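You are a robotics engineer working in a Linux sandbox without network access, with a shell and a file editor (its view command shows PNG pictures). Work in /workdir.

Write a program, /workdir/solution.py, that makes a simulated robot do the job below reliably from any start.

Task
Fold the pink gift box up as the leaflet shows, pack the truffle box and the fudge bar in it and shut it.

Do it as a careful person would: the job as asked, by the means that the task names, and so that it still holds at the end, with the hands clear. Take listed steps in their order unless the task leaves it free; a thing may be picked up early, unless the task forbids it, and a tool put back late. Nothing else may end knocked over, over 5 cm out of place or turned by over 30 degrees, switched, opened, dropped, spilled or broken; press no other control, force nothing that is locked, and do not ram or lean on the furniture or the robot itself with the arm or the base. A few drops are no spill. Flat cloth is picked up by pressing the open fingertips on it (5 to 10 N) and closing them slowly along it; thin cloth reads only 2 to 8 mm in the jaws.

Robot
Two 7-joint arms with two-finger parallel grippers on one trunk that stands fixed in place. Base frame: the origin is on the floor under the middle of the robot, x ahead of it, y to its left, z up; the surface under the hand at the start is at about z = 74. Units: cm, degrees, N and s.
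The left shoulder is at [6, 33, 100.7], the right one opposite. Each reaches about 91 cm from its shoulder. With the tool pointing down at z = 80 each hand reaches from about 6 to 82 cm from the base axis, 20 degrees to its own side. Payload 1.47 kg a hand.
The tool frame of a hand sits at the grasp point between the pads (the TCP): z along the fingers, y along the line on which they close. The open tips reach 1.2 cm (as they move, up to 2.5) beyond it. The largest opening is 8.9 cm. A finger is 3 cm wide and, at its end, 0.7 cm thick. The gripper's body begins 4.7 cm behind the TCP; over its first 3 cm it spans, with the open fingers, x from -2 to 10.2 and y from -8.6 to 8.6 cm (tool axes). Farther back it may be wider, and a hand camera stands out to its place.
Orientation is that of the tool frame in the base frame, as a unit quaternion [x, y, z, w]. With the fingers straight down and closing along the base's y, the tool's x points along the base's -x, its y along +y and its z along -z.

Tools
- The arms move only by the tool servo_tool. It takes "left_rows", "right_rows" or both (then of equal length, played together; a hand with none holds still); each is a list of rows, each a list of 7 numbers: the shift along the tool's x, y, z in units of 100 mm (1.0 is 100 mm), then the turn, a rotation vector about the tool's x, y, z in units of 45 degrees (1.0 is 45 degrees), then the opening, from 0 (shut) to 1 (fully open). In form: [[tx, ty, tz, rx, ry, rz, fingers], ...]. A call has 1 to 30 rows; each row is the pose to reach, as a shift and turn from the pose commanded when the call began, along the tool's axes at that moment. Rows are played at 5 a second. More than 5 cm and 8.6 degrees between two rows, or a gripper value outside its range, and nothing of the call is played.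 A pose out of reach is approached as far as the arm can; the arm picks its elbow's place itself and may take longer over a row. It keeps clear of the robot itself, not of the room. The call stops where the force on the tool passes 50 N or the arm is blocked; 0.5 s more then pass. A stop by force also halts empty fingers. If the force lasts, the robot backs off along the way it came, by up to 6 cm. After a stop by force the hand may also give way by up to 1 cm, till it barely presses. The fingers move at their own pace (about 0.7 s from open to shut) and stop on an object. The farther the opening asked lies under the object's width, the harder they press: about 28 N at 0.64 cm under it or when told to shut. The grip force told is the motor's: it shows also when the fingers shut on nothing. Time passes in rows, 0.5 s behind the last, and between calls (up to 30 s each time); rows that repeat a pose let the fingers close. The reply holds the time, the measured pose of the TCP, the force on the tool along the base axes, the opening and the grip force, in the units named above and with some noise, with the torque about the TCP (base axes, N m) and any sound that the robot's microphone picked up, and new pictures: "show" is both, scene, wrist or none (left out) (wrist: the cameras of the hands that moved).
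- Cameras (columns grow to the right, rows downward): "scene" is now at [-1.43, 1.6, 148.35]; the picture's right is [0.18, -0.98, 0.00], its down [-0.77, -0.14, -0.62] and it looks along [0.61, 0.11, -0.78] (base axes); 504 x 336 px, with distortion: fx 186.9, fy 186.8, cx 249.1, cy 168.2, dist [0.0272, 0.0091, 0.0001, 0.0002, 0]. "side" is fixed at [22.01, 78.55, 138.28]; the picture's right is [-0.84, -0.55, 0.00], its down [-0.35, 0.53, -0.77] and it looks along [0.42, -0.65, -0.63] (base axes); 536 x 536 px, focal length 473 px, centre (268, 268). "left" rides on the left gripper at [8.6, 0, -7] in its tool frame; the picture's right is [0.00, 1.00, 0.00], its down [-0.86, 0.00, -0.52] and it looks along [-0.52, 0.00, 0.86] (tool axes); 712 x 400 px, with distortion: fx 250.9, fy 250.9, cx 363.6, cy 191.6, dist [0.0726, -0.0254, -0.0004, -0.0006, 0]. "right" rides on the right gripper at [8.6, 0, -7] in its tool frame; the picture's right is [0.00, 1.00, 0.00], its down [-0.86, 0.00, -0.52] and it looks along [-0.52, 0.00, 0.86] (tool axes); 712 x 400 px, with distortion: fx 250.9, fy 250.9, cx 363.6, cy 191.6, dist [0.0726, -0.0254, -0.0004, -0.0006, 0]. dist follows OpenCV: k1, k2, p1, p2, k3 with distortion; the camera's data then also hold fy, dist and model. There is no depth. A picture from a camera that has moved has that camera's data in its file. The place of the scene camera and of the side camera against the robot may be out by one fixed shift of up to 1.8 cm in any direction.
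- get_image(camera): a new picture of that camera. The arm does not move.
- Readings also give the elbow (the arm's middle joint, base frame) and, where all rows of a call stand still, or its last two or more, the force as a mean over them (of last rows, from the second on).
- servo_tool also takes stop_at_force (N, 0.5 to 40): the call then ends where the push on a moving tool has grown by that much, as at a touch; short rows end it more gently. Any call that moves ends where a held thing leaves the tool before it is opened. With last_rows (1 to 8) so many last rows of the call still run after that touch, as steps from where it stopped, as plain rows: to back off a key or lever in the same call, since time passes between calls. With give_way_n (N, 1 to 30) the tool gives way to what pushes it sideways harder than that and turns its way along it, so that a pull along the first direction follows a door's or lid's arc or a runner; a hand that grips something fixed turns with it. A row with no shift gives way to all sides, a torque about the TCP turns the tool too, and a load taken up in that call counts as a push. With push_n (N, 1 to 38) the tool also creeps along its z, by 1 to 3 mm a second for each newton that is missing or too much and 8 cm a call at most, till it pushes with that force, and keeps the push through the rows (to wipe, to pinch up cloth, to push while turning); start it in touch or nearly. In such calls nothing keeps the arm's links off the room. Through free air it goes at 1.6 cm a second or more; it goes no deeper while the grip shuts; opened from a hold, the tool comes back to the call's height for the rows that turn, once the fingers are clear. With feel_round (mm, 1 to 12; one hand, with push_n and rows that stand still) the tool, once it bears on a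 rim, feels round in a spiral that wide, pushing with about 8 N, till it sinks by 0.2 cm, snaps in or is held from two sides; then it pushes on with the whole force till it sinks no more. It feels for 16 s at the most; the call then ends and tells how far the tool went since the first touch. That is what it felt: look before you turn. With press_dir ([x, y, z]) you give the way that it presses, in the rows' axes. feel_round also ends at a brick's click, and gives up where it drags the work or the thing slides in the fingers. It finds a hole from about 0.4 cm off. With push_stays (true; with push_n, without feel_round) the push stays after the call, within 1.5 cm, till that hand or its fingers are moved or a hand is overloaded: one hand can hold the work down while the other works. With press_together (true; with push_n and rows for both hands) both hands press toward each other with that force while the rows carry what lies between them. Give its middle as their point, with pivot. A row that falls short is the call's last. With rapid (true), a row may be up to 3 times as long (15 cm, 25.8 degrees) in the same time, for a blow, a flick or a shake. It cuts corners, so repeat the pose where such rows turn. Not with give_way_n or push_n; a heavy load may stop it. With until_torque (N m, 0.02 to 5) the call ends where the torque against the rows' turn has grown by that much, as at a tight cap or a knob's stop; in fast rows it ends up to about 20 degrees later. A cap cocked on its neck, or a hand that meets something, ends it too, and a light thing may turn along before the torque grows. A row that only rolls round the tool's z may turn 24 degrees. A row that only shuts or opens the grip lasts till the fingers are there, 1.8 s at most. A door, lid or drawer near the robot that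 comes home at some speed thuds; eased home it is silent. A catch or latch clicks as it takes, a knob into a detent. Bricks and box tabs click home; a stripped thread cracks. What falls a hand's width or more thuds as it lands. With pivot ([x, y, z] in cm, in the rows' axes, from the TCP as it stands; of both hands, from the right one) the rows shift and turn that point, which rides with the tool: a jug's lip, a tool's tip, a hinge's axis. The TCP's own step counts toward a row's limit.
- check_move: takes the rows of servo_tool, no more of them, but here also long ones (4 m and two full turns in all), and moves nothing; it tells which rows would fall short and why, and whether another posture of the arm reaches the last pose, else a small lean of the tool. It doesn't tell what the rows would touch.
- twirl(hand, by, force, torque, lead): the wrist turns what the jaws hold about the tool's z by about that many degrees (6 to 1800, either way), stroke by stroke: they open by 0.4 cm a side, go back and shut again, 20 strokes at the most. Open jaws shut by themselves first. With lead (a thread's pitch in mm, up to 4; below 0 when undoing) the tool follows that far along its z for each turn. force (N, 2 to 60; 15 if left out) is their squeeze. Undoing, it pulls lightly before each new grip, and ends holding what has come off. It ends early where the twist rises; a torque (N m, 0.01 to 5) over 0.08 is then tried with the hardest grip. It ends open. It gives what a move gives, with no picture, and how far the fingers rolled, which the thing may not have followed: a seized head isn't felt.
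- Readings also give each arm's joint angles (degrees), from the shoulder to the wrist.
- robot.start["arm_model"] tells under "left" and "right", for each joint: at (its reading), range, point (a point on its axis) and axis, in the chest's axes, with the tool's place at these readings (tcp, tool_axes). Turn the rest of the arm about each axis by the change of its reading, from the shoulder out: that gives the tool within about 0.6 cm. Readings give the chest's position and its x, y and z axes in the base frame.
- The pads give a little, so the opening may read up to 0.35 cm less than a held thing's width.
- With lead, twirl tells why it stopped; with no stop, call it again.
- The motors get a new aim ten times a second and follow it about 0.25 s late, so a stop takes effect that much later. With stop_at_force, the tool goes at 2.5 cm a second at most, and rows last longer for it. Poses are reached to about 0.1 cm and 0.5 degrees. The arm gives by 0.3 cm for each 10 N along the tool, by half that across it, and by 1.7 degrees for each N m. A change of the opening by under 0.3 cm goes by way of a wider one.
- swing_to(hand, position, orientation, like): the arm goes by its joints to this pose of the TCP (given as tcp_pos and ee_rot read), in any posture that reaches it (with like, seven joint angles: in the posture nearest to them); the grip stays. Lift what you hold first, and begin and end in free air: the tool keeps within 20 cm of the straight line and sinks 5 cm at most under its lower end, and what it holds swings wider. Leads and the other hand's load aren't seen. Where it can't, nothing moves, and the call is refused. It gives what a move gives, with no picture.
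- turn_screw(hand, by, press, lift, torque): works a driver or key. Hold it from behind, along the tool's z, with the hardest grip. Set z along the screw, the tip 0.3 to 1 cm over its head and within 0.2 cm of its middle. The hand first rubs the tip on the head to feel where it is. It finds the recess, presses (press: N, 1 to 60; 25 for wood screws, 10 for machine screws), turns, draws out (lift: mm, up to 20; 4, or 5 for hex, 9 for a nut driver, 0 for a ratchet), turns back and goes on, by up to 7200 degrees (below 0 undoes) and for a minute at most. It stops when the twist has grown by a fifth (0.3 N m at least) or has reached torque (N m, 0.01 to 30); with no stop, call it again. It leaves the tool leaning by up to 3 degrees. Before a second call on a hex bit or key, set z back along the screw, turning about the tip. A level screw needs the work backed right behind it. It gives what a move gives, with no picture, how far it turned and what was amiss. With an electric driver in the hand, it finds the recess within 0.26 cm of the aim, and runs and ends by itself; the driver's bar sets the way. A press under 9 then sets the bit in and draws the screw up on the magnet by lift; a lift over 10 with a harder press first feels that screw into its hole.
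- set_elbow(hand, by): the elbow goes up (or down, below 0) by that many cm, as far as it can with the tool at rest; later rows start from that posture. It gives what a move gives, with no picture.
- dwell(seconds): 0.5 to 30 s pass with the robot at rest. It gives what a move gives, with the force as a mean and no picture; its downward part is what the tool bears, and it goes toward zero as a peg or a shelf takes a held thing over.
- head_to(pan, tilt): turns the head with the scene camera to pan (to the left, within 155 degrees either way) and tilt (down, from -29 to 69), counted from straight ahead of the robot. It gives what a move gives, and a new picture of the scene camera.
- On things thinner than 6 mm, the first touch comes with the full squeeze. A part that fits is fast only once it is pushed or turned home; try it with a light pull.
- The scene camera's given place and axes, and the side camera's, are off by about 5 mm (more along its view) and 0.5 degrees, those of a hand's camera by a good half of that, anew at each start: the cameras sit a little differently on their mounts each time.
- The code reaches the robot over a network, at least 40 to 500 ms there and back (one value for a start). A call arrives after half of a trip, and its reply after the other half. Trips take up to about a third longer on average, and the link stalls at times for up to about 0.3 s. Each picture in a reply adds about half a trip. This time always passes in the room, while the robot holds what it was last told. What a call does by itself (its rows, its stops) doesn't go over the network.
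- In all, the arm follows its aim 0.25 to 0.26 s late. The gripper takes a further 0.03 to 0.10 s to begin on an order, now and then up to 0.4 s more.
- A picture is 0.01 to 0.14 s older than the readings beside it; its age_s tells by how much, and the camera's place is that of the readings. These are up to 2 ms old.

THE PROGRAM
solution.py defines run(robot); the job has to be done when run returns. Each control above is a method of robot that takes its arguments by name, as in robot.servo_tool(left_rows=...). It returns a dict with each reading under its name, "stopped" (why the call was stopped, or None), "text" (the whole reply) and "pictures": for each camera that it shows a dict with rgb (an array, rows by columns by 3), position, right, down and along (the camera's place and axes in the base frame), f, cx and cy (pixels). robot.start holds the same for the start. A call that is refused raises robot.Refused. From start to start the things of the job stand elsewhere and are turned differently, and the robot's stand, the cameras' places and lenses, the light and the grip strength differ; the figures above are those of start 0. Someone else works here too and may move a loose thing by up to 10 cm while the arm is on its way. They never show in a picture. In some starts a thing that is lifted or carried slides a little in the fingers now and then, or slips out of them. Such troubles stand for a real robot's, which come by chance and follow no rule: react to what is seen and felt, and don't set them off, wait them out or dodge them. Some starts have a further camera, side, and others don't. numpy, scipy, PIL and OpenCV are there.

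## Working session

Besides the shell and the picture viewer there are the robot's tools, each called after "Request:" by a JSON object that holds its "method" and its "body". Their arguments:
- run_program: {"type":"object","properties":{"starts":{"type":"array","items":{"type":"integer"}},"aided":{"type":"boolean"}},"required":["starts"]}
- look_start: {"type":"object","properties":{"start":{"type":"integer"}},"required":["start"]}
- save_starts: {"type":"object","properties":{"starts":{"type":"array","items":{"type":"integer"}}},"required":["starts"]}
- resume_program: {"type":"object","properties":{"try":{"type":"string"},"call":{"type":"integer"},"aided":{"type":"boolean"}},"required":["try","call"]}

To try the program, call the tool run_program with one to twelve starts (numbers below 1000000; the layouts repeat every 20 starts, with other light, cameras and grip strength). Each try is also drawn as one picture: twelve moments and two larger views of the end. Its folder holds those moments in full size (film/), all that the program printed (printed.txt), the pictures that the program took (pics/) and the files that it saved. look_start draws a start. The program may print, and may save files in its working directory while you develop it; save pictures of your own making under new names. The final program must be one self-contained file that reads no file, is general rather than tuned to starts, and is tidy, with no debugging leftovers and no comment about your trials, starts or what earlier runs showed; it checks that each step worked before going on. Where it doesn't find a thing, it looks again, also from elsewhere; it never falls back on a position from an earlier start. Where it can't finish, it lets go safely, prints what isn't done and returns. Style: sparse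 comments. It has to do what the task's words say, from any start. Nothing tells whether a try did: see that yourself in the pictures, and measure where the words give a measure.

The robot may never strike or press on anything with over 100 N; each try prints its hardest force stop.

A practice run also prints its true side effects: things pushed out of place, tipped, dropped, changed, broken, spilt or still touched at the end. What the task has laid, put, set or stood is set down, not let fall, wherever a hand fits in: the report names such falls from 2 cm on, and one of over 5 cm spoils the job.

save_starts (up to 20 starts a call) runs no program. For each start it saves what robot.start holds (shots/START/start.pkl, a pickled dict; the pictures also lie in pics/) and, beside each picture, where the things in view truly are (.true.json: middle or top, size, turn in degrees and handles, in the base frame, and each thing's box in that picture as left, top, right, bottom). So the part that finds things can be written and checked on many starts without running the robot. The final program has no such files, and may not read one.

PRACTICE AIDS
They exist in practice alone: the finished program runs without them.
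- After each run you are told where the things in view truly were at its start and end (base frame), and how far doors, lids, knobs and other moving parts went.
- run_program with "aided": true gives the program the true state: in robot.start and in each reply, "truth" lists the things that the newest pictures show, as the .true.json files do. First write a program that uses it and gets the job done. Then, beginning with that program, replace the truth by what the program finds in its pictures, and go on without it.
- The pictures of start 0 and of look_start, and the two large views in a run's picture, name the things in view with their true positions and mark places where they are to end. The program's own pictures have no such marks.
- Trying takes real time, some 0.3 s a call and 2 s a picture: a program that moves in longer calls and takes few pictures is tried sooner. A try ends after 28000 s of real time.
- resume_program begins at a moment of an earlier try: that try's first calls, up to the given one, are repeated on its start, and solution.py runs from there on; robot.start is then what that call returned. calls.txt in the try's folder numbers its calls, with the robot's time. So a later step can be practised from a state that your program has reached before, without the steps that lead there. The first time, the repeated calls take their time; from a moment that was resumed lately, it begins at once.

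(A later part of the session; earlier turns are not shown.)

Request:
{"method": "run_program", "body": {"starts": [128,121,117,49,53,122], "aided": true}}

```text
start 128: the program ran to its end; ended at 750 s after 389 calls; force stops 0; side effects: none; picture: runs/074_start128/film.png
truly, at the start (base frame, cm): pink gift box middle [43.6, 17.1, 74.1], turned -126.0 degrees; truffle box middle [53.4, -16.3, 76.1], turned 90.0 degrees; pink gift box inside top [43.9, 16.9, 74.3], turned -126.0 degrees; fudge bar middle [42.4, -16.9, 76.1], turned 96.0 degrees; marble slab middle [47.9, -16.6, 74.6], turned 93.0 degrees; pink gift box right lid wing middle [52.2, -4.2, 74.1], turned to 0.0 degrees (shut 90.0, open 0.0); pink gift box right back ear middle [43.4, 0.5, 74.1], turned to 0.0 degrees (shut 90.0, open 0.0); pink gift box right inner wall middle [31.2, 0.3, 74.1], turned to 0.0 degrees (shut 90.0, open 0.0); pink gift box right wall top middle [33.2, 3.1, 74.1], turned to 0.0 degrees (shut 90.0, open 0.0); pink gift box right outer wall middle [35.3, 5.9, 74.1], turned to 0.0 degrees (shut 90.0, open 0.0); pink gift box front wall middle [35.7, 22.9, 74.1], turned to 0.0 degrees (shut 90.0, open 0.0); pink gift box lid middle [59.3, 5.6, 74.1], turned to 0.0 degrees (shut 90.0, open 0.0); pink gift box left front ear middle [43.8, 33.7, 74.1], turned to -0.0 degrees (shut 90.0, open 0.0); pink gift box back wall middle [51.5, 11.3, 74.1], turned to -0.0 degrees (shut 90.0, open 0.0); pink gift box left outer wall middle [51.9, 28.4, 74.1], turned to 0.0 degrees (shut 90.0, open 0.0); pink gift box tuck flap middle [66.7, 0.1, 74.1], turned to -0.0 degrees (shut 90.0, open 0.0)
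truly, at the end (base frame, cm): pink gift box middle [51.6, 12.8, 74.1], turned -74.0 degrees; truffle box middle [50.7, 16.1, 75.2], turned -163.0 degrees; pink gift box inside top [51.9, 12.9, 74.3], turned -74.0 degrees; fudge bar middle [52.7, 10.2, 75.2], turned -164.0 degrees; marble slab middle [47.9, -16.6, 74.6], turned 93.0 degrees; pink gift box left wall top middle [48.6, 22.9, 80.5], turned to 79.7 degrees (shut 90.0, open 0.0); pink gift box right wall top middle [54.5, 2.7, 80.5], turned to 81.5 degrees (shut 90.0, open 0.0); pink gift box right front ear middle [50.9, 1.7, 77.3], turned to 89.6 degrees (shut 90.0, open 0.0); pink gift box left outer wall middle [48.5, 23.2, 77.3], turned to 89.6 degrees (shut 90.0, open 0.0); pink gift box left back ear middle [52.1, 23.9, 77.1], turned to 89.6 degrees (shut 90.0, open 0.0); pink gift box left lid wing middle [48.8, 22.2, 77.9], turned to 89.0 degrees (shut 90.0, open 0.0); pink gift box left inner wall middle [48.7, 22.6, 77.5], turned to 99.5 degrees (shut 90.0, open 0.0); pink gift box right outer wall middle [54.6, 2.4, 77.3], turned to 89.6 degrees (shut 90.0, open 0.0); pink gift box right lid wing middle [54.3, 3.5, 77.9], turned to 89.0 degrees (shut 90.0, open 0.0); pink gift box right inner wall middle [54.4, 3.1, 77.4], turned to 97.8 degrees (shut 90.0, open 0.0); pink gift box left front ear middle [45.0, 21.9, 77.3], turned to 89.6 degrees (shut 90.0, open 0.0)
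truly, parts that move: pink gift box right lid wing turns from 90 (shut) to 0 (open) degrees: 0 at the start, 0 to 89 on the way, 89 at the end; pink gift box right back ear turns from 90 (shut) to 0 (open) degrees: 0 at the start, -2.5 to 134.4 on the way, 89.6 at the end; pink gift box right inner wall turns from 90 (shut) to 0 (open) degrees: 0 at the start, 0 to 108.1 on the way, 97.8 at the end; pink gift box right wall top turns from 90 (shut) to 0 (open) degrees: 0 at the start, 0 to 97.8 on the way, 81.5 at the end; pink gift box right outer wall turns from 90 (shut) to 0 (open) degrees: 0 at the start, 0 to 90.4 on the way, 89.6 at the end; pink gift box front wall turns from 90 (shut) to 0 (open) degrees: 0 at the start, 0 to 159.1 on the way, 87.5 at the end; pink gift box lid turns from 90 (shut) to 0 (open) degrees: 0 at the start, -1.3 to 90.9 on the way, 90.9 at the end; pink gift box left front ear turns from 90 (shut) to 0 (open) degrees: -0 at the start, -70.9 to 164.4 on the way, 89.6 at the end

start 121: the program ran to its end; ended at 760 s after 410 calls; force stops 1, the hardest at 50 N; side effects: none; picture: runs/074_start121/film.png
truly, at the start (base frame, cm): pink gift box middle [48.7, 17.8, 74.1], turned -156.0 degrees; truffle box middle [59.9, -24.4, 76.1], turned 92.0 degrees; pink gift box inside top [48.8, 17.5, 74.3], turned -156.0 degrees; fudge bar middle [48.9, -25.3, 76.1], turned 98.0 degrees; pink gift box right lid wing middle [45.5, -5.0, 74.1], turned to 0.0 degrees (shut 90.0, open 0.0); marble slab middle [54.4, -24.8, 74.6], turned 95.0 degrees; pink gift box right outer wall middle [35.9, 12.2, 74.1], turned to 0.0 degrees (shut 90.0, open 0.0); pink gift box front wall middle [44.7, 26.8, 74.1],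 turned to 0.0 degrees (shut 90.0, open 0.0); pink gift box right front ear middle [32.4, 21.3, 74.1], turned to -0.0 degrees (shut 90.0, open 0.0); pink gift box right wall top middle [32.7, 10.8, 74.1], turned to 0.0 degrees (shut 90.0, open 0.0); pink gift box back wall middle [52.6, 8.9, 74.1], turned to -0.0 degrees (shut 90.0, open 0.0); pink gift box right back ear middle [40.2, 3.6, 74.1], turned to 0.0 degrees (shut 90.0, open 0.0); pink gift box right inner wall middle [29.5, 9.4, 74.1], turned to 0.0 degrees (shut 90.0, open 0.0); pink gift box tuck flap middle [60.2, -8.5, 74.1], turned to -0.0 degrees (shut 90.0, open 0.0); pink gift box left outer wall middle [61.5, 23.5, 74.1], turned to 0.0 degrees (shut 90.0, open 0.0); pink gift box lid middle [56.5, 0.0, 74.1], turned to 0.0 degrees (shut 90.0, open 0.0)
truly, at the end (base frame, cm): pink gift box middle [52.1, 13.4, 74.1], turned -75.0 degrees; truffle box middle [51.7, 16.4, 75.2], turned -165.0 degrees; pink gift box inside top [52.5, 13.5, 74.3], turned -75.0 degrees; fudge bar middle [53.4, 10.1, 75.2], turned -165.0 degrees; pink gift box left wall top middle [49.4, 23.5, 80.4], turned to 92.1 degrees (shut 90.0, open 0.0); pink gift box right wall top middle [54.7, 3.2, 80.4], turned to 92.2 degrees (shut 90.0, open 0.0); pink gift box right front ear middle [51.0, 2.2, 77.4], turned to 89.6 degrees (shut 90.0, open 0.0); pink gift box left outer wall middle [49.3, 23.9, 77.3], turned to 89.6 degrees (shut 90.0, open 0.0); pink gift box left back ear middle [52.9, 24.4, 77.1], turned to 89.6 degrees (shut 90.0, open 0.0); pink gift box left lid wing middle [49.6, 22.8, 77.9], turned to 89.0 degrees (shut 90.0, open 0.0); pink gift box left inner wall middle [49.5, 23.2, 77.3], turned to 87.3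 degrees (shut 90.0, open 0.0); pink gift box right outer wall middle [54.8, 2.9, 77.3], turned to 89.6 degrees (shut 90.0, open 0.0); pink gift box right lid wing middle [54.5, 3.9, 77.9], turned to 89.0 degrees (shut 90.0, open 0.0); pink gift box left front ear middle [45.7, 22.5, 77.4], turned to 89.6 degrees (shut 90.0, open 0.0); marble slab middle [54.4, -24.8, 74.6], turned 95.0 degrees; pink gift box right inner wall middle [54.7, 3.5, 77.3], turned to 87.1 degrees (shut 90.0, open 0.0)
truly, parts that move: pink gift box right lid wing turns from 90 (shut) to 0 (open) degrees: 0 at the start, -0.1 to 90 on the way, 89 at the end; pink gift box right outer wall turns from 90 (shut) to 0 (open) degrees: 0 at the start, -0.1 to 90.4 on the way, 89.6 at the end; pink gift box front wall turns from 90 (shut) to 0 (open) degrees: 0 at the start, -0.3 to 156.7 on the way, 85.9 at the end; pink gift box right front ear turns from 90 (shut) to 0 (open) degrees: -0 at the start, -62.4 to 166.4 on the way, 89.6 at the end; pink gift box right wall top turns from 90 (shut) to 0 (open) degrees: 0 at the start, 0 to 98.8 on the way, 92.2 at the end; pink gift box back wall turns from 90 (shut) to 0 (open) degrees: -0 at the start, -0.1 to 136.6 on the way, 91.1 at the end; pink gift box right back ear turns from 90 (shut) to 0 (open) degrees: 0 at the start, -2.4 to 137.8 on the way, 89.6 at the end; pink gift box right inner wall turns from 90 (shut) to 0 (open) degrees: 0 at the start, 0 to 109.6 on the way, 87.1 at the end

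start 117: the program ran to its end; ended at 671 s after 352 calls; force stops 0; side effects: none; picture: runs/074_start117/film.png
truly, at the start (base frame, cm): pink gift box middle [51.3, 15.0, 74.1], turned 9.0 degrees; truffle box middle [47.3, -14.4, 76.1], turned -72.0 degrees; pink gift box inside top [51.2, 15.4, 74.3], turned 9.0 degrees; fudge bar middle [57.6, -10.5, 76.1], turned -66.0 degrees; marble slab middle [52.5, -12.5, 74.6], turned -69.0 degrees; pink gift box lid middle [48.3, 34.2, 74.1], turned to 0.0 degrees (shut 90.0, open 0.0); pink gift box back wall middle [49.8, 24.7, 74.1], turned to -0.0 degrees (shut 90.0, open 0.0); pink gift box right lid wing middle [60.2, 36.2, 74.1], turned to 0.0 degrees (shut 90.0, open 0.0); pink gift box tuck flap middle [46.9, 43.4, 74.1], turned to -0.0 degrees (shut 90.0, open 0.0); pink gift box left lid wing middle [36.3, 32.5, 74.1], turned to 0.0 degrees (shut 90.0, open 0.0); pink gift box right back ear middle [63.1, 26.6, 74.1], turned to 0.0 degrees (shut 90.0, open 0.0); pink gift box left back ear middle [36.5, 22.5, 74.1], turned to 0.0 degrees (shut 90.0, open 0.0); pink gift box right outer wall middle [65.1, 17.1, 74.1], turned to 0.0 degrees (shut 90.0, open 0.0); pink gift box front wall middle [52.8, 5.3, 74.1], turned to 0.0 degrees (shut 90.0, open 0.0); pink gift box left outer wall middle [37.4, 12.9, 74.1], turned to 0.0 degrees (shut 90.0, open 0.0); pink gift box right wall top middle [68.5, 17.7, 74.1], turned to 0.0 degrees (shut 90.0, open 0.0)
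truly, at the end (base frame, cm): pink gift box middle [52.4, 15.4, 74.1], turned -74.0 degrees; truffle box middle [51.5, 18.7, 75.2], turned 15.0 degrees; pink gift box inside top [52.8, 15.5, 74.3], turned -74.0 degrees; fudge bar middle [53.2, 12.6, 75.2], turned 16.0 degrees; marble slab middle [52.5, -12.5, 74.6], turned -69.0 degrees; pink gift box left wall top middle [49.6, 25.5, 80.5], turned to 80.3 degrees (shut 90.0, open 0.0); pink gift box right wall top middle [55.2, 5.3, 80.5], turned to 82.5 degrees (shut 90.0, open 0.0); pink gift box right front ear middle [51.6, 4.3, 77.3], turned to 89.6 degrees (shut 90.0, open 0.0); pink gift box left outer wall middle [49.5, 25.8, 77.3], turned to 89.6 degrees (shut 90.0, open 0.0); pink gift box left back ear middle [53.1, 26.5, 77.1], turned to 89.6 degrees (shut 90.0, open 0.0); pink gift box left lid wing middle [49.8, 24.8, 77.9], turned to 89.0 degrees (shut 90.0, open 0.0); pink gift box left inner wall middle [49.7, 25.2, 77.5], turned to 98.9 degrees (shut 90.0, open 0.0); pink gift box right outer wall middle [55.3, 4.9, 77.3], turned to 89.6 degrees (shut 90.0, open 0.0); pink gift box right lid wing middle [55.0, 6.0, 77.9], turned to 89.0 degrees (shut 90.0, open 0.0); pink gift box left front ear middle [45.9, 24.5, 77.3], turned to 89.6 degrees (shut 90.0, open 0.0); pink gift box right inner wall middle [55.1, 5.6, 77.4], turned to 96.8 degrees (shut 90.0, open 0.0)
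truly, parts that move: pink gift box lid turns from 90 (shut) to 0 (open) degrees: 0 at the start, -0.3 to 90.8 on the way, 90.8 at the end; pink gift box back wall turns from 90 (shut) to 0 (open) degrees: -0 at the start, -0 to 136.7 on the way, 91.2 at the end; pink gift box right lid wing turns from 90 (shut) to 0 (open) degrees: 0 at the start, -0.2 to 89.4 on the way, 89 at the end; pink gift box tuck flap turns from 90 (shut) to 0 (open) degrees: -0 at the start, -0 to 98.8 on the way, 88.7 at the end; pink gift box left lid wing turns from 90 (shut) to 0 (open) degrees: 0 at the start, -0.2 to 89 on the way, 89 at the end; pink gift box right back ear turns from 90 (shut) to 0 (open) degrees: 0 at the start, -2.6 to 133.5 on the way, 89.6 at the end; pink gift box left back ear turns from 90 (shut) to 0 (open) degrees: 0 at the start, -2.6 to 138.3 on the way, 89.6 at the end; pink gift box right outer wall turns from 90 (shut) to 0 (open) degrees: 0 at the start, 0 to 90.9 on the way, 89.6 at the end

start 49: the program ran to its end; ended at 825 s after 382 calls; force stops 0; side effects: none; picture: runs/074_start49/film.png
truly, at the start (base frame, cm): pink gift box middle [56.9, 33.1, 74.1], turned -53.0 degrees; truffle box middle [55.3, -14.2, 76.1], turned 3.0 degrees; pink gift box inside top [57.3, 33.3, 74.3], turned -53.0 degrees; fudge bar middle [54.1, -3.3, 76.1], turned 10.0 degrees; marble slab middle [54.7, -8.8, 74.6], turned 6.0 degrees; pink gift box right front ear middle [57.4, 16.5, 74.1], turned to -0.0 degrees (shut 90.0, open 0.0); pink gift box left front ear middle [41.1, 38.0, 74.1], turned to -0.0 degrees (shut 90.0, open 0.0); pink gift box front wall middle [49.2, 27.2, 74.1], turned to 0.0 degrees (shut 90.0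, open 0.0); pink gift box right inner wall middle [69.6, 16.4, 74.1], turned to 0.0 degrees (shut 90.0, open 0.0); pink gift box right wall top middle [67.5, 19.1, 74.1], turned to 0.0 degrees (shut 90.0, open 0.0); pink gift box left outer wall middle [48.5, 44.2, 74.1], turned to 0.0 degrees (shut 90.0, open 0.0); pink gift box right outer wall middle [65.4, 21.9, 74.1], turned to 0.0 degrees (shut 90.0, open 0.0); pink gift box left wall top middle [46.4, 47.0, 74.1], turned to 0.0 degrees (shut 90.0, open 0.0); pink gift box left inner wall middle [44.3, 49.7, 74.1], turned to 0.0 degrees (shut 90.0, open 0.0); pink gift box left back ear middle [56.5, 49.7, 74.1], turned to 0.0 degrees (shut 90.0, open 0.0)
truly, at the end (base frame, cm): pink gift box middle [53.5, 18.0, 74.1], turned -78.0 degrees; truffle box middle [53.4, 21.3, 75.2], turned 12.0 degrees; pink gift box inside top [53.9, 18.1, 74.3], turned -78.0 degrees; fudge bar middle [54.5, 15.1, 75.2], turned 12.0 degrees; marble slab middle [54.7, -8.8, 74.6], turned 6.0 degrees; pink gift box left wall top middle [51.3, 28.3, 80.5], turned to 79.5 degrees (shut 90.0, open 0.0); pink gift box right wall top middle [55.7, 7.7, 80.5], turned to 81.4 degrees (shut 90.0, open 0.0); pink gift box right front ear middle [51.8, 6.9, 77.4], turned to 89.6 degrees (shut 90.0, open 0.0); pink gift box left outer wall middle [51.2, 28.6, 77.3], turned to 89.6 degrees (shut 90.0, open 0.0); pink gift box left lid wing middle [51.4, 27.5, 77.9], turned to 89.0 degrees (shut 90.0, open 0.0); pink gift box left inner wall middle [51.4, 27.9, 77.5], turned to 99.7 degrees (shut 90.0, open 0.0); pink gift box left back ear middle [54.8, 29.0, 77.1], turned to 89.6 degrees (shut 90.0, open 0.0); pink gift box left front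 ear middle [47.5, 27.5, 77.4], turned to 89.6 degrees (shut 90.0, open 0.0); pink gift box right outer wall middle [55.7, 7.4, 77.3], turned to 89.6 degrees (shut 90.0, open 0.0); pink gift box right lid wing middle [55.4, 8.5, 77.9], turned to 89.0 degrees (shut 90.0, open 0.0); pink gift box right inner wall middle [55.6, 8.1, 77.4], turned to 97.9 degrees (shut 90.0, open 0.0)
truly, parts that move: pink gift box right front ear turns from 90 (shut) to 0 (open) degrees: -0 at the start, -61.6 to 164 on the way, 89.6 at the end; pink gift box left front ear turns from 90 (shut) to 0 (open) degrees: -0 at the start, -61.6 to 165.5 on the way, 89.6 at the end; pink gift box front wall turns from 90 (shut) to 0 (open) degrees: 0 at the start, 0 to 156.5 on the way, 85.4 at the end; pink gift box right inner wall turns from 90 (shut) to 0 (open) degrees: 0 at the start, 0 to 109.6 on the way, 97.9 at the end; pink gift box right wall top turns from 90 (shut) to 0 (open) degrees: 0 at the start, 0 to 98.6 on the way, 81.4 at the end; pink gift box left outer wall turns from 90 (shut) to 0 (open) degrees: 0 at the start, -1.4 to 90.4 on the way, 89.6 at the end; pink gift box right outer wall turns from 90 (shut) to 0 (open) degrees: 0 at the start, 0 to 91 on the way, 89.6 at the end; pink gift box left wall top turns from 90 (shut) to 0 (open) degrees: 0 at the start, -0.2 to 90.9 on the way, 79.5 at the end

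start 53: the program ran to its end; ended at 835 s after 348 calls; force stops 0; side effects: none; picture: runs/074_start53/film.png
truly, at the start (base frame, cm): pink gift box middle [44.9, 22.1, 74.1], turned -9.0 degrees; truffle box middle [49.7, -10.7, 76.1], turned 126.0 degrees; pink gift box inside top [45.0, 22.4, 74.3], turned -9.0 degrees; fudge bar middle [41.2, -17.6, 76.1], turned 132.0 degrees; marble slab middle [45.5, -14.1, 74.6], turned 129.0 degrees; pink gift box back wall middle [46.4, 31.8, 74.1], turned to -0.0 degrees (shut 90.0, open 0.0); pink gift box left back ear middle [33.0, 33.6, 74.1], turned to 0.0 degrees (shut 90.0, open 0.0); pink gift box left outer wall middle [31.1, 24.1, 74.1], turned to 0.0 degrees (shut 90.0, open 0.0); pink gift box front wall middle [43.5, 12.4, 74.1], turned to 0.0 degrees (shut 90.0, open 0.0); pink gift box lid middle [47.8, 41.3, 74.1], turned to 0.0 degrees (shut 90.0, open 0.0); pink gift box right back ear middle [59.7, 29.6, 74.1], turned to 0.0 degrees (shut 90.0, open 0.0); pink gift box right outer wall middle [58.8, 20.0, 74.1], turned to 0.0 degrees (shut 90.0, open 0.0); pink gift box left wall top middle [27.6, 24.7, 74.1], turned to 0.0 degrees (shut 90.0, open 0.0); pink gift box right wall top middle [62.2, 19.4, 74.1], turned to 0.0 degrees (shut 90.0, open 0.0); pink gift box left front ear middle [30.2, 14.5, 74.1], turned to -0.0 degrees (shut 90.0, open 0.0); pink gift box left lid wing middle [35.9, 43.2, 74.1], turned to 0.0 degrees (shut 90.0, open 0.0)
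truly, at the end (base frame, cm): pink gift box middle [51.4, 13.3, 74.1], turned -75.0 degrees; truffle box middle [50.7, 16.8, 75.2], turned 14.0 degrees; pink gift box inside top [51.8, 13.4, 74.3], turned -75.0 degrees; marble slab middle [45.5, -14.1, 74.6], turned 129.0 degrees; pink gift box left wall top middle [48.6, 23.5, 80.5], turned to 79.9 degrees (shut 90.0, open 0.0); pink gift box right wall top middle [54.1, 3.2, 80.5], turned to 83.3 degrees (shut 90.0, open 0.0); pink gift box right front ear middle [50.4, 2.2, 77.3], turned to 89.6 degrees (shut 90.0, open 0.0); pink gift box left outer wall middle [48.5, 23.8, 77.3], turned to 89.6 degrees (shut 90.0, open 0.0); pink gift box left back ear middle [52.1, 24.4, 77.1], turned to 89.6 degrees (shut 90.0, open 0.0); pink gift box left lid wing middle [48.8, 22.7, 77.9], turned to 89.0 degrees (shut 90.0, open 0.0); pink gift box left inner wall middle [48.7, 23.1, 77.5], turned to 99.4 degrees (shut 90.0, open 0.0); pink gift box right outer wall middle [54.2, 2.8, 77.3], turned to 89.6 degrees (shut 90.0, open 0.0); pink gift box left front ear middle [45.0, 22.5, 77.3], turned to 89.6 degrees (shut 90.0, open 0.0); pink gift box right lid wing middle [53.9, 3.9, 77.9], turned to 89.0 degrees (shut 90.0, open 0.0); pink gift box right inner wall middle [54.0, 3.5, 77.4], turned to 96.0 degrees (shut 90.0, open 0.0); pink gift box right back ear middle [57.6, 4.1, 77.1], turned to 89.6 degrees (shut 90.0, open 0.0)
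truly, parts that move: pink gift box back wall turns from 90 (shut) to 0 (open) degrees: -0 at the start, -0 to 136.1 on the way, 91.2 at the end; pink gift box left back ear turns from 90 (shut) to 0 (open) degrees: 0 at the start, -2 to 137.3 on the way, 89.6 at the end; pink gift box left outer wall turns from 90 (shut) to 0 (open) degrees: 0 at the start, -0.4 to 90.6 on the way, 89.6 at the end; pink gift box front wall turns from 90 (shut) to 0 (open) degrees: 0 at the start, 0 to 158.3 on the way, 87.3 at the end; pink gift box lid turns from 90 (shut) to 0 (open) degrees: 0 at the start, -2.9 to 90.8 on the way, 90.8 at the end; pink gift box right back ear turns from 90 (shut) to 0 (open) degrees: 0 at the start, -2.1 to 134.6 on the way, 89.6 at the end; pink gift box right outer wall turns from 90 (shut) to 0 (open) degrees: 0 at the start, 0 to 90.7 on the way, 89.6 at the end; pink gift box left wall top turns from 90 (shut) to 0 (open) degrees: 0 at the start, -0.3 to 91.6 on the way, 79.9 at the end

start 122: the program ran to its end; ended at 764 s after 358 calls; force stops 0; side effects: none; picture: runs/074_start122/film.png
truly, at the start (base frame, cm): pink gift box middle [56.8, 12.0, 74.1], turned -63.0 degrees; truffle box middle [45.5, -19.5, 76.1], turned 175.0 degrees; pink gift box inside top [57.1, 12.1, 74.3], turned -63.0 degrees; fudge bar middle [45.1, -30.5, 76.1], turned -178.0 degrees; pink gift box front wall middle [48.0, 7.6, 74.1], turned to 0.0 degrees (shut 90.0, open 0.0); pink gift box left front ear middle [42.1, 19.6, 74.1], turned to -0.0 degrees (shut 90.0, open 0.0); marble slab middle [45.3, -25.0, 74.6], turned 178.0 degrees; pink gift box left outer wall middle [50.5, 24.5, 74.1], turned to 0.0 degrees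 (shut 90.0, open 0.0); pink gift box left wall top middle [48.9, 27.6, 74.1], turned to 0.0 degrees (shut 90.0, open 0.0); pink gift box right front ear middle [54.2, -4.4, 74.1], turned to -0.0 degrees (shut 90.0, open 0.0); pink gift box left inner wall middle [47.3, 30.6, 74.1], turned to 0.0 degrees (shut 90.0, open 0.0); pink gift box back wall middle [65.5, 16.4, 74.1], turned to -0.0 degrees (shut 90.0, open 0.0); pink gift box right outer wall middle [63.1, -0.5, 74.1], turned to 0.0 degrees (shut 90.0, open 0.0); pink gift box left back ear middle [59.3, 28.4, 74.1], turned to 0.0 degrees (shut 90.0, open 0.0); pink gift box right wall top middle [64.6, -3.7, 74.1], turned to 0.0 degrees (shut 90.0, open 0.0); pink gift box right back ear middle [71.5, 4.3, 74.1], turned to 0.0 degrees (shut 90.0, open 0.0)
truly, at the end (base frame, cm): pink gift box middle [51.9, 13.0, 74.1], turned -74.0 degrees; truffle box middle [51.2, 16.1, 75.2], turned -165.0 degrees; pink gift box inside top [52.3, 13.1, 74.3], turned -74.0 degrees; fudge bar middle [53.0, 9.9, 75.2], turned -165.0 degrees; pink gift box left wall top middle [49.1, 23.1, 80.5], turned to 79.8 degrees (shut 90.0, open 0.0); pink gift box right wall top middle [54.7, 2.8, 80.5], turned to 82.9 degrees (shut 90.0, open 0.0); pink gift box right front ear middle [51.0, 1.8, 77.3], turned to 89.6 degrees (shut 90.0, open 0.0); pink gift box left outer wall middle [49.0, 23.4, 77.3], turned to 89.6 degrees (shut 90.0, open 0.0); pink gift box left back ear middle [52.5, 24.1, 77.1], turned to 89.6 degrees (shut 90.0, open 0.0); pink gift box left lid wing middle [49.2, 22.3, 77.9], turned to 89.0 degrees (shut 90.0, open 0.0); marble slab middle [45.3, -25.0, 74.6], turned 178.0 degrees; pink gift box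 left inner wall middle [49.2, 22.7, 77.5], turned to 99.5 degrees (shut 90.0, open 0.0); pink gift box left front ear middle [45.4, 22.1, 77.3], turned to 89.6 degrees (shut 90.0, open 0.0); pink gift box right outer wall middle [54.8, 2.5, 77.3], turned to 89.6 degrees (shut 90.0, open 0.0); pink gift box right lid wing middle [54.5, 3.6, 77.9], turned to 89.0 degrees (shut 90.0, open 0.0); pink gift box right inner wall middle [54.6, 3.2, 77.4], turned to 96.4 degrees (shut 90.0, open 0.0)
truly, parts that move: pink gift box front wall turns from 90 (shut) to 0 (open) degrees: 0 at the start, 0 to 158.1 on the way, 87.3 at the end; pink gift box left front ear turns from 90 (shut) to 0 (open) degrees: -0 at the start, -67.2 to 166.6 on the way, 89.6 at the end; pink gift box left outer wall turns from 90 (shut) to 0 (open) degrees: 0 at the start, -0.5 to 90.4 on the way, 89.6 at the end; pink gift box left wall top turns from 90 (shut) to 0 (open) degrees: 0 at the start, -0.2 to 91 on the way, 79.8 at the end; pink gift box right front ear turns from 90 (shut) to 0 (open) degrees: -0 at the start, -67.2 to 165.1 on the way, 89.6 at the end; pink gift box left inner wall turns from 90 (shut) to 0 (open) degrees: 0 at the start, 0 to 108.8 on the way, 99.5 at the end; pink gift box back wall turns from 90 (shut) to 0 (open) degrees: -0 at the start, -0 to 136.3 on the way, 91.2 at the end; pink gift box right outer wall turns from 90 (shut) to 0 (open) degrees: 0 at the start, 0 to 90.5 on the way, 89.6 at the end
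```

```bash
cd /workdir/dev; ./ls4 074; echo; ./lf 074_start121 | grep -n -B8 -A6 "stopped" | grep -v "held thing" | head -80
```

```text
== 074_start117
  latch 2 [2.34, 2.11, 0.97, 0.91, 0.96, 1.34]
  latch 2 [2.24, 1.6, 0.92, 0.92, 0.96, 1.36]
  overhang -0.2 true [ 0.1 -0.1  0.1]
  overhang 0.1 true [ 0.  -0.1  0.2]
#9 shutting the lid @296 t=546 (52,15,-75)
DONE @352 t=671 real=1111 cpu=56
== 074_start121
   ! [61] stopped in row 4 (left hand): the force on the tool passed its limit at 50 N (the readings are from after the stop)
  latch 2 [2.17, 2.13, 1.55, 0.97, 0.97, 0.97, 1.32]
  latch 2 [2.27, 2.01, 0.92, 0.95, 0.95, 1.35]
  overhang -0.5 true [ 0.2 -0.5  0.3]
  >> packing the fudge bar: the fudge bar could not be carried to the box
  overhang -0.2 true [ 0.2 -0.2  0.2]
#9 shutting the lid @347 t=619 (51,14,-90)
DONE @410 t=760 real=1259 cpu=61
== 074_start122
  latch 2 [2.24, 2.09, 2.09, 1.92, 0.93, 0.96, 0.96, 1.4]
  latch 2 [2.27, 1.98, 1.68, 0.93, 0.98, 0.98, 1.33]
  overhang -0.1 true [-0.1 -0.   0.2]
  overhang 0.2 true [ 0.1  0.3 -0. ]
#9 shutting the lid @302 t=626 (51,13,-75)
DONE @358 t=763 real=1235 cpu=53
== 074_start128
  latch 2 [2.09, 1.94, 1.71, 0.9, 0.9, 0.95, 1.36]
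  latch 2 [2.14, 1.86, 0.97, 0.97, 0.97, 1.37]
  overhang -0.3 true [-0.1 -0.  -0. ]
  overhang 0.2 true [0.  0.  0.2]
#9 shutting the lid @324 t=603 (47,20,-87)
DONE @389 t=750 real=1179 cpu=57
== 074_start49
  latch 2 [1.96, 0.9, 0.9, 0.94, 1.32]
  latch 2 [2.18, 0.91, 0.91, 0.94, 1.48]
  >> packing the truffle box: a finger came down on something by the truffle box
  overhang 0.3 true [-0.1  0.3  0.1]
  overhang -0.1 true [-0.1 -0.1  0. ]
#9 shutting the lid @327 t=684 (53,18,-80)
DONE @382 t=824 real=1301 cpu=56
== 074_start53
  latch 2 [2.1, 2.23, 2.0, 0.93, 0.93, 0.97, 1.36]
  latch 2 [2.26, 2.01, 0.95, 0.95, 0.95, 1.49]
  overhang -0.2 true [ 0.1 -0.   0.1]
  overhang 0.2 true [-0.  -0.   0.3]
#9 shutting the lid @294 t=685 (51,13,-75)
DONE @348 t=833 real=1318 cpu=52

1-== 074_start121
2-#1 folding the front wall up @13 t=13 (49,18,-156)
3-  drag 525/561 w6 [26 t=34]  moved [-1.9, 1.6] -4.2 | err 0.04 0.14 0.2 
4-  drag 71/602 w107? 612/757 w6 [42 t=56]  moved [-0.1, 4.8] -18.8 | err 0.18 0.07 -0.0 
5-  drag 528/550 w3 [51 t=70]  moved [-1.1, 0.0] -2.9 | err 0.14 0.12 0.2 
6:   ! [61] stopped in row 4 (left hand): the force on the tool passed its limit at 50 N (the readings are from after the stop)
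7-  drag 533/581 w2 [65 t=89]  | err 0.00 -0.02 -0.0 
8-  approach 213/273 w6 [71 t=99]  | err 0.16 -0.11 -0.1 
9-  scoop_front 108/164 w6 [78 t=108]  | err 0.09 -0.13 -0.2 
10-  raise_front 67/79 w9 [89 t=126] front=32 moved [0.2, 0.6] -0.3 | err 0.36 -0.10 -0.1 
11-  raise_front 525/561 w3 [98 t=148] front=81 Lfe=-30 Rfe=-31 | err 0.11 0.00 0.0 
12-#2 folding the back wall up @98 t=148 (49,16,-21)
--
26-#4 folding the side walls up @186 t=331 (50,14,-90)
27-  raise_sides 47/61 w5 [194 t=340] Rfe=92 | err 0.09 0.09 0.0 Lfe+8 Rfe+5
28-  raise_sides 175/192 w2 [200 t=353] Lo=47 | err -0.01 0.15 0.1 Lfe+6 Rfe+5
29-  raise_sides 27/33 w2? 337/463 w4 [212 t=371]  | err 0.20 0.15 -0.1 Rfe+5
30-  raise_sides 169/188 w1 [218 t=386] Ro=46 | err 0.06 0.15 -0.4 Rfe+4
31-#5 rolling the right wall in @221 t=395 (50,13,-90)
32-  approach 288/311 w6 [224 t=397]  | err 0.09 0.15 -0.1 Rfe+4
33-  roll_side 197/214 w18 [232 t=415] Lo=39 Ro=91 | err 0.16 0.17 -0.0 Lbe-13
35-   ! [242] heard: click, click
36-  latch 2 [2.17, 2.13, 1.55, 0.97, 0.97, 0.97, 1.32]
37-#6 rolling the left wall in @249 t=450 (50,14,-91)
38-  roll_side 122/140 w3 [261 t=472] Lo=91 moved [-0.3, 0.5] -0.6 | err -0.05 0.28 -0.2 
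41-   ! [270] heard: click, click
42-  latch 2 [2.27, 2.01, 0.92, 0.95, 0.95, 1.35]
43-#7 packing the truffle box @277 t=502 (51,14,-91)
44-  pack 277/285 w17 [279 t=502] back=90 lid=-3 moved [-0.0, -0.3] 1.0 | err 0.03 0.09 0.0 
45-  truffle box [281] at [38.7  9.4  0.6] err [-0.1  0.2 -0.6] 0 tilt 0
46-  truffle box [286] at [38.8  9.5  0.6] err [-0.2  0.  -0.6] 1 tilt 0
--
48-  overhang -0.5 true [ 0.2 -0.5  0.3]
49-  pack 88/88 w8 [297 t=539]  | err 0.09 0.17 -0.1 
50-  truffle box [298] at [-3.   0.3  0.3] err [-0.1  0.1  0. ] -1 tilt 0
51-#8 packing the fudge bar @301 t=548 (51,14,-90)
52-  pack 278/283 w14 [303 t=548]  | err 0.03 0.10 0.1 
53-  fudge bar [305] at [39.4 -1.2  0.6] err [ 0.1 -0.3 -0.6] 2 tilt 0
54-  fudge bar [310] at [39.6 -1.3  0.6] err [-0.1 -0.2 -0.6] 0 tilt 0
55-  fudge bar [312] at [39.7 -1.3  0.6] err [-0.1 -0.1 -0.6] 0 tilt 0
57-  >> packing the fudge bar: the fudge bar could not be carried to the box
58-  attempt 597/635 w16 [323 t=574]  | err 0.04 0.06 0.2 
59-  pack 276/281 w15 [325 t=574]  | err 0.04 0.12 0.2 
60-  fudge bar [327] at [39.1 -1.4  0.6] err [ 0.  -0.2 -0.6] 2 tilt 0
61-  fudge bar [332] at [39.4 -1.6  0.6] err [-0.2  0.1 -0.6] 0 tilt 0
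62-  fudge bar [334] at [39.3 -1.7  0.6] err [-0.1  0.1 -0.6] 0 tilt 0
```

```bash
cd /workdir/dev; cat walls.py | sed -n 1,175p; sed -n 52,66p /workdir/runs/074_start121/trace.txt | cut -c1-220; echo; sed -n 312,322p /workdir/runs/074_start121/trace.txt | cut -c1-220; W=260 ./lf 074_start121 | sed -n 55,57p; W=220 ./lf 074_start49 | grep -A12 "#7"
```

```text
SCOOP_OPEN = 4.5
BLANK = Box(0, 0, 0, 0)
RIM = flat(np.concatenate([np.linspace(a, b, 5) for *_, shape in PANELS.values() for a, b in zip(shape, np.roll(shape, 1, 0))]))
DRAG_PAIRS = [((-14, 0), (14, 0)), ((-13.5, 9.6), (13.5, -9.6)), ((-13.5, -9.6), (13.5, 9.6)), ((0, 28.5), (0, -9.5)),
              ((-12.3, 20.5), (13.5, -9.6)), ((12.3, 20.5), (-13.5, -9.6))]


def standing(u, v, R):
    """Closed fingers with their lowest edge on the flat card at (u, v)."""
    return finger_at([u, v, CARD], R, x=-PAD_HALF)


def ramp(crease, deg, length, pitch, depth, over=0.0, roll=0.0, yaw=0.0, finger=0, gap=SCOOP_OPEN):
    """The fingers' narrow side against a flap's free edge, reaching past it by depth."""
    R = leaning(crease.out, 0)
    y = R[:, 1]
    R = rot(np.cross(UP, crease.out), pitch) @ rot(np.cross(crease.out, y), yaw) @ rot(np.cross(y, UP), roll) @ R
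    side = finger * (gap / 2 + PAD_THICK)
    edge = crease.at(deg, length - over) - crease.along(deg + 90) * CARD / 2
    return finger_at(edge + side * y, R, gap, x=PAD_HALF, y=side, up=depth)


def scoop(crease, length, top, lift, over, more, gap):
    """One finger lifts the edge by friction, the other gets below it and takes it up like a ramp."""
    def deg(height):
        return np.degrees(np.arcsin(height / length))

    roll = np.degrees(np.arcsin(lift / (gap + 2 * PAD_THICK)))
    path = [ramp(crease, 0, length, -1.5, 0, o, -1.5, 4, 1, gap) for o in (-1.0, -0.3, 0, over / 2, over)]
    path += [ramp(crease, deg(s * lift), length, -1.5, 0, over + 0.6 * s * more, s * (roll + 1.5) - 1.5, 4, 1, gap) for s in (0.35, 0.7, 1)]
    path += [ramp(crease, deg(lift), length, 0, 0, over + 0.8 * more, roll, 0, 1, gap)]
    for s in (0, 0.2, 0.4, 0.6, 0.8, 1):
        path.append(ramp(crease, deg(lift + 2.2 * s), length, 35 * s, lift, over * (1 - 0.4 * s) + more * (1 - s), roll * (1 - s), -4, -1, gap))
    for a in steps(deg(lift + 2.2), 55, min(6.0, 100 / length))[1:]:
        s = (a - deg(lift + 2.2)) / (55 - deg(lift + 2.2))
        path.append(ramp(crease, a, length, 35, lift + 0.6 * s, 0.6 * over * (1 - s), 0, -4 * (1 - s), -1, gap))
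    R = leaning(crease.out, 35)
    for a in steps(55, top, min(8.0, 140 / length))[1:]:
        path.append(finger_at(crease.at(a, length - lift - 0.5) - crease.along(a + 90) * CARD / 2, R, gap, x=PAD_HALF))
    return path


def front_scoop(tries=0):
    crease = BLANK.crease("front")
    path = scoop(crease, WALL, 75, 1.1, 0.55 + 0.15 * tries, 0.4, SCOOP_OPEN)
    return path, [ramp(crease, a, WALL, 35, depth) for a, depth in ((55, 1.5), (42, 1.5), (32, 1.0), (32, -1.5))]


def front_path(now=33):
    """The front wall pushed far over, since it springs half way back; where its ears scrape on the side flaps, slowly and straight down."""
    crease = BLANK.crease("front")

    def over(a):
        point = crease.at(a, np.interp(a, [60, 100, 130, 150, 172], [5.0, 5.6, 5.35, 4.5, 4.05])) - crease.along(a + 90) * CARD / 2
        return finger_at(point, leaning([0, -1], np.interp(a, [60, 110], [35, 3])), SCOOP_OPEN, x=PAD_HALF)

    def under(a, gap=0.0):
        return ramp(crease, a, WALL, np.interp(a, [12, 28], [2, 35]), np.interp(a, [28, 40], [1, 1.3]), -gap)

    first = under(min(now - 3, 30), 0.5)
    path = [first.back(2.5), first, *map(under, steps(min(now, 33), 50, 7)), *map(over, np.r_[steps(60, 130), steps(134, 172, 4)])]
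    return path, [*map(over, steps(160, 75, 15)), over(75).moved([0, -4, 3])]


def back_path(now):
    """The lid lifted by its edge to make room, then pushed over from near the back wall. No finger slides across the tuck flap's crease."""
    crease, length = BLANK.crease("back", (-3.5, HALF_V)), TUCK_END - HALF_V

    def push(a, r, lean):
        return pushing(crease, a, r, leaning([0, 1], lean), SCOOP_OPEN)

    def over(a):
        return push(a, np.interp(a, [75, 125], [16.8, 10]), np.interp(a, [80, 130], [59, 30]))

    start = [ramp(crease, np.clip(now - 8, 4, 27), length, 35, depth) for depth in (-1, 1.6)]
    lift = [ramp(crease, a, length, 35, 2.2) for a in steps(np.clip(now - 4, 7, 31), 55, 5)] + [push(a, 22.4 + a / 250, 35) for a in steps(60, 102, 6)]
    lower = [push(a, 22.6, 35) for a in steps(94, 60, 9)] + [push(51, 22.6, 41), push(42, 22.6, 47), push(34, 22, 52), push(33, 19.5, 57)]
    return start + lift + lower + [over(a) for a in steps(33, 141, 6)], [*map(over, steps(130, 60, 10)), over(60).moved([0, 6, 0])]


BACK_HOLD = standing(2, HALF_V + 1.8, leaning([0, 1], 55))
FLAP_HOLD = standing(-21, 1, leaning([-0.3, -1], 35))
TIP_GRIP = Grip("right", "front", -4, 22, "left")


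def tipped(deg):
    """The hand on the front wall, with the base tipped up about the back wall's crease."""
    q, o, R = TIP_GRIP.pose(BLANK.folded(front=88 - 0.85 * deg)), BLANK.crease("back").o, rot([-1, 0, 0], deg)
    return Pose(o + R @ (q.p - o), R @ q.R, 0)


def back_stage():
    poses = [("right", tipped(0)), ("right", tipped(56)), ("right", FLAP_HOLD), ("left", BACK_HOLD), ("left", back_path(21)[0][0])]
    return Stage((51, 14, 0), (0, -10, -20), BLANK.folded(front=80), poses, [(-21, 1)])


def front_stage(job):
    later = job.table.best_place(back_stage(), job.box)[0]
    poses = [("right", front_scoop()[0][0]), ("right", front_path()[0][-1]), ("left", standing(-4.5, 4, leaning([0, 1], 45)))]
    return Stage((*later.o[:2], later.yaw), (0, -10, -20, -30), BLANK, poses, [(-12, -13), (-12, 13)])


def drag_lean(chain, hand, tips):
    """The hand leans to its own side, and toward the robot where its fingertips are far off."""
    far = np.linalg.norm((tips - chain.shoulder)[:, :2], axis=1).max()
    return leaning([-min(np.interp(far, [50, 64, 75], [0, 0.6, 2]), np.interp(tips[:, 0].min(), [32, 45, 55], [0, 0.6, 2])), -0.8 * SIGN[hand]], 28)


def plan_drag(job, goal):
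    """The pair of panels and the way that bring the flat blank nearest to its goal in one stroke."""
    box, table, best = job.box, job.table, (np.inf, None, None)
    need = wrapped(goal.yaw - box.yaw)
    need += np.clip(0.6 * need, -15, 15)
    for pair in DRAG_PAIRS + [p[::-1] for p in DRAG_PAIRS]:
        d = box.R @ flat(np.subtract(*pair), 0)
        line = np.degrees(np.arctan2(d[1], d[0]))
        if not 35 <= line <= 145:
            continue
        for share, dx, dy, bulge in product((1, 0.6), (0, -4, 3), (0, 6, 12), (0, 6, 12)):
            turn = share * np.clip(need, 33 - line, 147 - line)
            end, way = goal.at(MIDDLE) + [dx, dy, 0], []
            for k in np.linspace(0, 1, 13):
                centre = box.at(MIDDLE) * (1 - k) + end * k + np.array([dx / 2, bulge, 0]) * np.sin(np.pi * k)
                way.append(Box(*(centre - rot(UP, box.yaw + k * turn) @ MIDDLE), box.yaw + k * turn))
            room = table.room(np.array([b.at(RIM) for b in way]))
            cost = abs(need - turn) / 4 + np.hypot(dx, dy) / (1 + abs(need) / 60) + 0.1 * bulge + 10 * max(0, min(2.5, room[0]) - room.min())
            for hand, point in zip(HANDS, pair):
                tips = np.array([b.at(flat(point)) for b in way])
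                along = drag_lean(job.arms.chain[hand], hand, tips)[:, 2]
                cost += 30 * max(0, table.edge + 3 - tips[:, 0].min()) + 2 * table.strain(hand, tips + 10 * UP, along).max()
            best = min(best, (cost, pair, way), key=lambda c: c[0])
    return best[1:]


def drag(job, pair, way):
    arms = job.arms
    lean = {h: drag_lean(arms.chain[h], h, np.array([b.at(flat(p)) for b in way])) for h, p in zip(HANDS, pair)}

    def poses(box, z=0.0):
        return {h: finger_at(box.at(flat(p, CARD + z)), lean[h], x=-PAD_HALF) for h, p in zip(HANDS, pair)}

    above = poses(way[0], 8)
    if not arms.go(above, cm=4.8, deg=8.4) or any(arms.awkward(h, above[h], 60) for h in HANDS):
        for h in sorted(HANDS, key=lambda h: SIGN[h] * (above[h].p - arms.aim[h].p)[1]):
            arms.swing(h, above[h])
    arms.must({h: [poses(way[0], z)[h] for z in (1.5, 0.5, 0, 0)] for h in HANDS})
    job.press(HANDS, 7.0)
    sunk = {h: arms.aim[h].p - q.p for h, q in poses(way[0]).items()}
    on_card = {h: arms.pose(h).p[2] - CARD / 2 for h in HANDS}
    for k in range(2, len(way), 2):
        went = arms.go({h: [poses(b)[h].moved(sunk[h]) for b in way[k - 1:k + 1]] for h in HANDS}, cm=1.5)
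        if not went or any(arms.pose(h).p[2] < on_card[h] for h in HANDS):
            break
    job.box = way[int(0.75 * k)]
    arms.must({h: [arms.aim[h].moved(z * UP - sunk[h]) for z in (0, 0.5, 6)] for h in HANDS})
    arms.go({h: [arms.aim[h].moved(8 * UP)] * 2 for h in HANDS})
    job.see(cameras=["left", "scene"], reach=(12, 45))


def place_blank(job):
    stage = front_stage(job)
    for _ in range(9):
        goal, worse = job.table.best_place(stage, job.box)
        pair, way = plan_drag(job, goal) if worse > 1.5 else (None, None)
        if pair is None:
            break
        drag(job, pair, way)
    if worse > 8:
        raise Stop("the blank could not be slid to where the hands can work on it")


def scoop_front(job):
    path, back, hold = *front_scoop(job.tries), standing(0, 0.5, leaning(job.box.R[1], 40))
52 72.3 servo play<drag<place_blank<raise_front [('l', 3, 0.0, [0.1, -0.3, -0.1], '-26 21 10 112 29 57 -120'), ('r', 3, 0.0, [0.0, 0.7, 0.4], '42 9 0 139 24 5 -28')]
53 74.0 servo play<drag<place_blank<raise_front [('l', 5, 0.0, [1.3, 0.4, 0.7], '-25 30 11 113 30 48 -125'), ('r', 5, 0.0, [0.3, -0.3, 0.1], '26 24 19 137 34 -9 -41')]
54 75.6 servo play<press<drag<place_blank<raise_front [('l', 5, 0.0, [1.22, -0.38, 2.96], '-26 30 11 114 31 48 -126'), ('r', 5, 0.0, [1.62, 0.93, 3.53], '25 24 20 138 34 -11 -41')]
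55 77.1 servo play<press<drag<place_blank<raise_front [('l', 5, 0.0, [1.76, -0.29, 4.23], '-26 30 11 114 31 47 -126'), ('r', 5, 0.0, [1.04, 1.18, 5.23], '24 24 21 138 34 -11 -41')]
56 78.7 servo play<press<drag<place_blank<raise_front [('l', 5, 0.0, [1.28, -1.33, 6.07], '-26 30 11 114 31 47 -126'), ('r', 5, 0.0, [1.65, -0.07, 6.82], '25 24 21 138 34 -11 -40')]
57 80.3 servo play<press<drag<place_blank<raise_front [('l', 5, 0.0, [0.88, -0.55, 6.45], '-26 30 11 114 31 47 -126'), ('r', 5, 0.0, [0.79, -0.17, 7.62], '25 24 20 138 34 -11 -40')]
58 81.7 servo play<drag<place_blank<raise_front [('l', 4, 0.0, [3.7, -0.1, 6.0], '-28 25 11 122 33 45 -130'), ('r', 4, 0.0, [-3.7, 1.3, 9.0], '22 27 19 132 31 -6 -42')]
59 83.0 servo play<drag<place_blank<raise_front [('l', 4, 0.0, [3.7, 0.0, 8.1], '-30 19 12 130 35 44 -134'), ('r', 4, 0.0, [-4.0, 0.1, 9.1], '24 30 14 124 34 -1 -47')]
60 84.4 servo play<drag<place_blank<raise_front [('l', 4, 0.0, [2.2, 0.9, 5.9], '-31 14 12 138 38 42 -137'), ('r', 4, 0.0, [-4.3, -0.2, 7.9], '26 35 9 115 31 4 -45')]
61 86.1 servo play<drag<place_blank<raise_front [('l', 4, 0.0, [0.6, 0.0, 1.0], '-31 8 13 147 41 40 -140'), ('r', 4, 0.0, [0.5, 1.5, 3.1], '30 40 4 105 28 9 -42')]
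62 88.2 servo play<drag<place_blank<raise_front [('l', 4, 0.0, [-0.9, 0.5, 0.2], '-32 -3 12 145 36 51 -133'), ('r', 4, 0.0, [-0.1, -0.3, 0.4], '33 32 -0 105 25 17 -37')]
63 89.4 servo play<drag<place_blank<raise_front [('l', 3, 0.0, [0.1, 0.2, -0.2], '-32 -13 10 141 32 65 -126'), ('r', 3, 0.0, [-0.2, -0.2, -0.2], '35 24 -4 103 20 27 -32')]
64 89.4 get_i view<see<see<drag<place_blank<raise_front [('l', 0, 0, None), ('r', 0, 0, None)]
65 89.4 get_i view<see<see<drag<place_blank<raise_front [('l', 0, 0, None), ('r', 0, 0, None)]
66 92.0 servo play<fly<park<park_both<raise_front [('l', 7, 8.91, [-0.3, -0.4, 0.1], '-37 10 1 117 41 93 -139'), ('r', 0, 0.0, [0.0, 0.5, 0.0])]

312 558.8 get_i view<find_sweet<find_sweet<take_sweet<put_in< [('l', 0, 0, None), ('r', 0, 0, None)]
313 560.0 servo play<take_sweet<put_in<pack [('l', 0, 8.87, [-0.7, -0.5, -0.4]), ('r', 2, 6.54, [0.8, -1.2, -0.5], '57 30 -63 128 62 66 -144')]
314 563.2 servo play<touch_down<take_sweet<put_in<pack [('l', 0, 8.87, [0.7, 0.9, 0.3]), ('r', 14, 6.54, [0.0, 1.1, 0.3], '54 34 -60 127 66 65 -147')]
315 565.4 servo play<take_sweet<put_in<pack [('l', 0, 8.87, [0.24, -0.06, 0.01]), ('r', 5, 4.39, [-0.75, 0.14, 2.92], '54 33 -60 127 65 65 -147')]
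316 567.4 servo play<put_in<pack [('l', 0, 8.87, [-0.5, 1.0, 0.6]), ('r', 30, 0.0, [-0.2, 1.3, -0.6], '74 21 -69 138 70 50 -125')]
317 568.8 servo play<draw_back [('l', 3, 8.87, [-0.02, -0.14, 0.06], '-36 11 2 115 43 92 -138'), ('r', 3, 1.98, [-0.19, -0.01, -0.18], '74 21 -69 138 70 50 -125')]
318 570.8 servo play<fly<park<draw_back [('l', 0, 8.87, [0.1, 0.0, -1.6]), ('r', 7, 8.89, [-0.9, -0.6, -0.5], '83 -16 -73 136 53 52 -116')]
319 573.1 swing swing<swing<park<draw_back [('l', 0, 8.87, [0.0, 0.9, -0.1]), ('r', 0, 8.89, [-0.3, 0.1, 0.0], '8 -4 -2 135 65 64 -123')]
320 574.1 servo play<swing<park<draw_back [('l', 0, 8.87, [-0.06, 0.17, 0.19]), ('r', 2, 8.89, [-0.05, 0.18, -0.17], '8 -4 -2 135 65 64 -123')]
321 574.1 get_i view<see<see [('l', 0, 0, None), ('r', 0, 0, None)]
322 574.1 get_i view<see<see [('l', 0, 0, None), ('r', 0, 0, None)]
  fudge bar [312] at [39.7 -1.3  0.6] err [-0.1 -0.1 -0.6] 0 tilt 0
   ! [316] stopped in row 8 (right hand): the held thing left the tool
  >> packing the fudge bar: the fudge bar could not be carried to the box
#7 packing the truffle box @248 t=526 (42,32,-87)
  pack 205/215 w13 [250 t=526]  moved [-0.2, -0.3] 1.1 | err -0.01 0.00 0.6 
  truffle box [252] at [47.7 10.1  0.6] err [ 0.1 -0.3 -0.6] -0 tilt 0
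  bring 249/298 w12 [263 t=556]  | err -0.03 0.04 -0.1 
  truffle box [268] at [32.5 -3.4  0.6] err [ 0.  -0.2 -0.6] -1 tilt 0
  truffle box [270] at [32.5 -3.5  0.6] err [-0.1 -0.3 -0.6] -1 tilt 0
  >> packing the truffle box: a finger came down on something by the truffle box
  attempt 612/699 w10 [279 t=584]  | err -0.13 -0.00 -0.1 
  pack 235/252 w11 [281 t=584]  | err -0.05 0.05 -0.1 
  truffle box [283] at [29.6 -3.5  0.6] err [ 0.2 -0.3 -0.6] -1 tilt 0
  truffle box [288] at [29.5 -3.6  0.6] err [ 0.  -0.2 -0.6] -1 tilt 0
  truffle box [290] at [29.5 -3.9  0.6] err [-0.3 -0.2 -0.6] -1 tilt 0
  overhang 0.3 true [-0.1  0.3  0.1]
```

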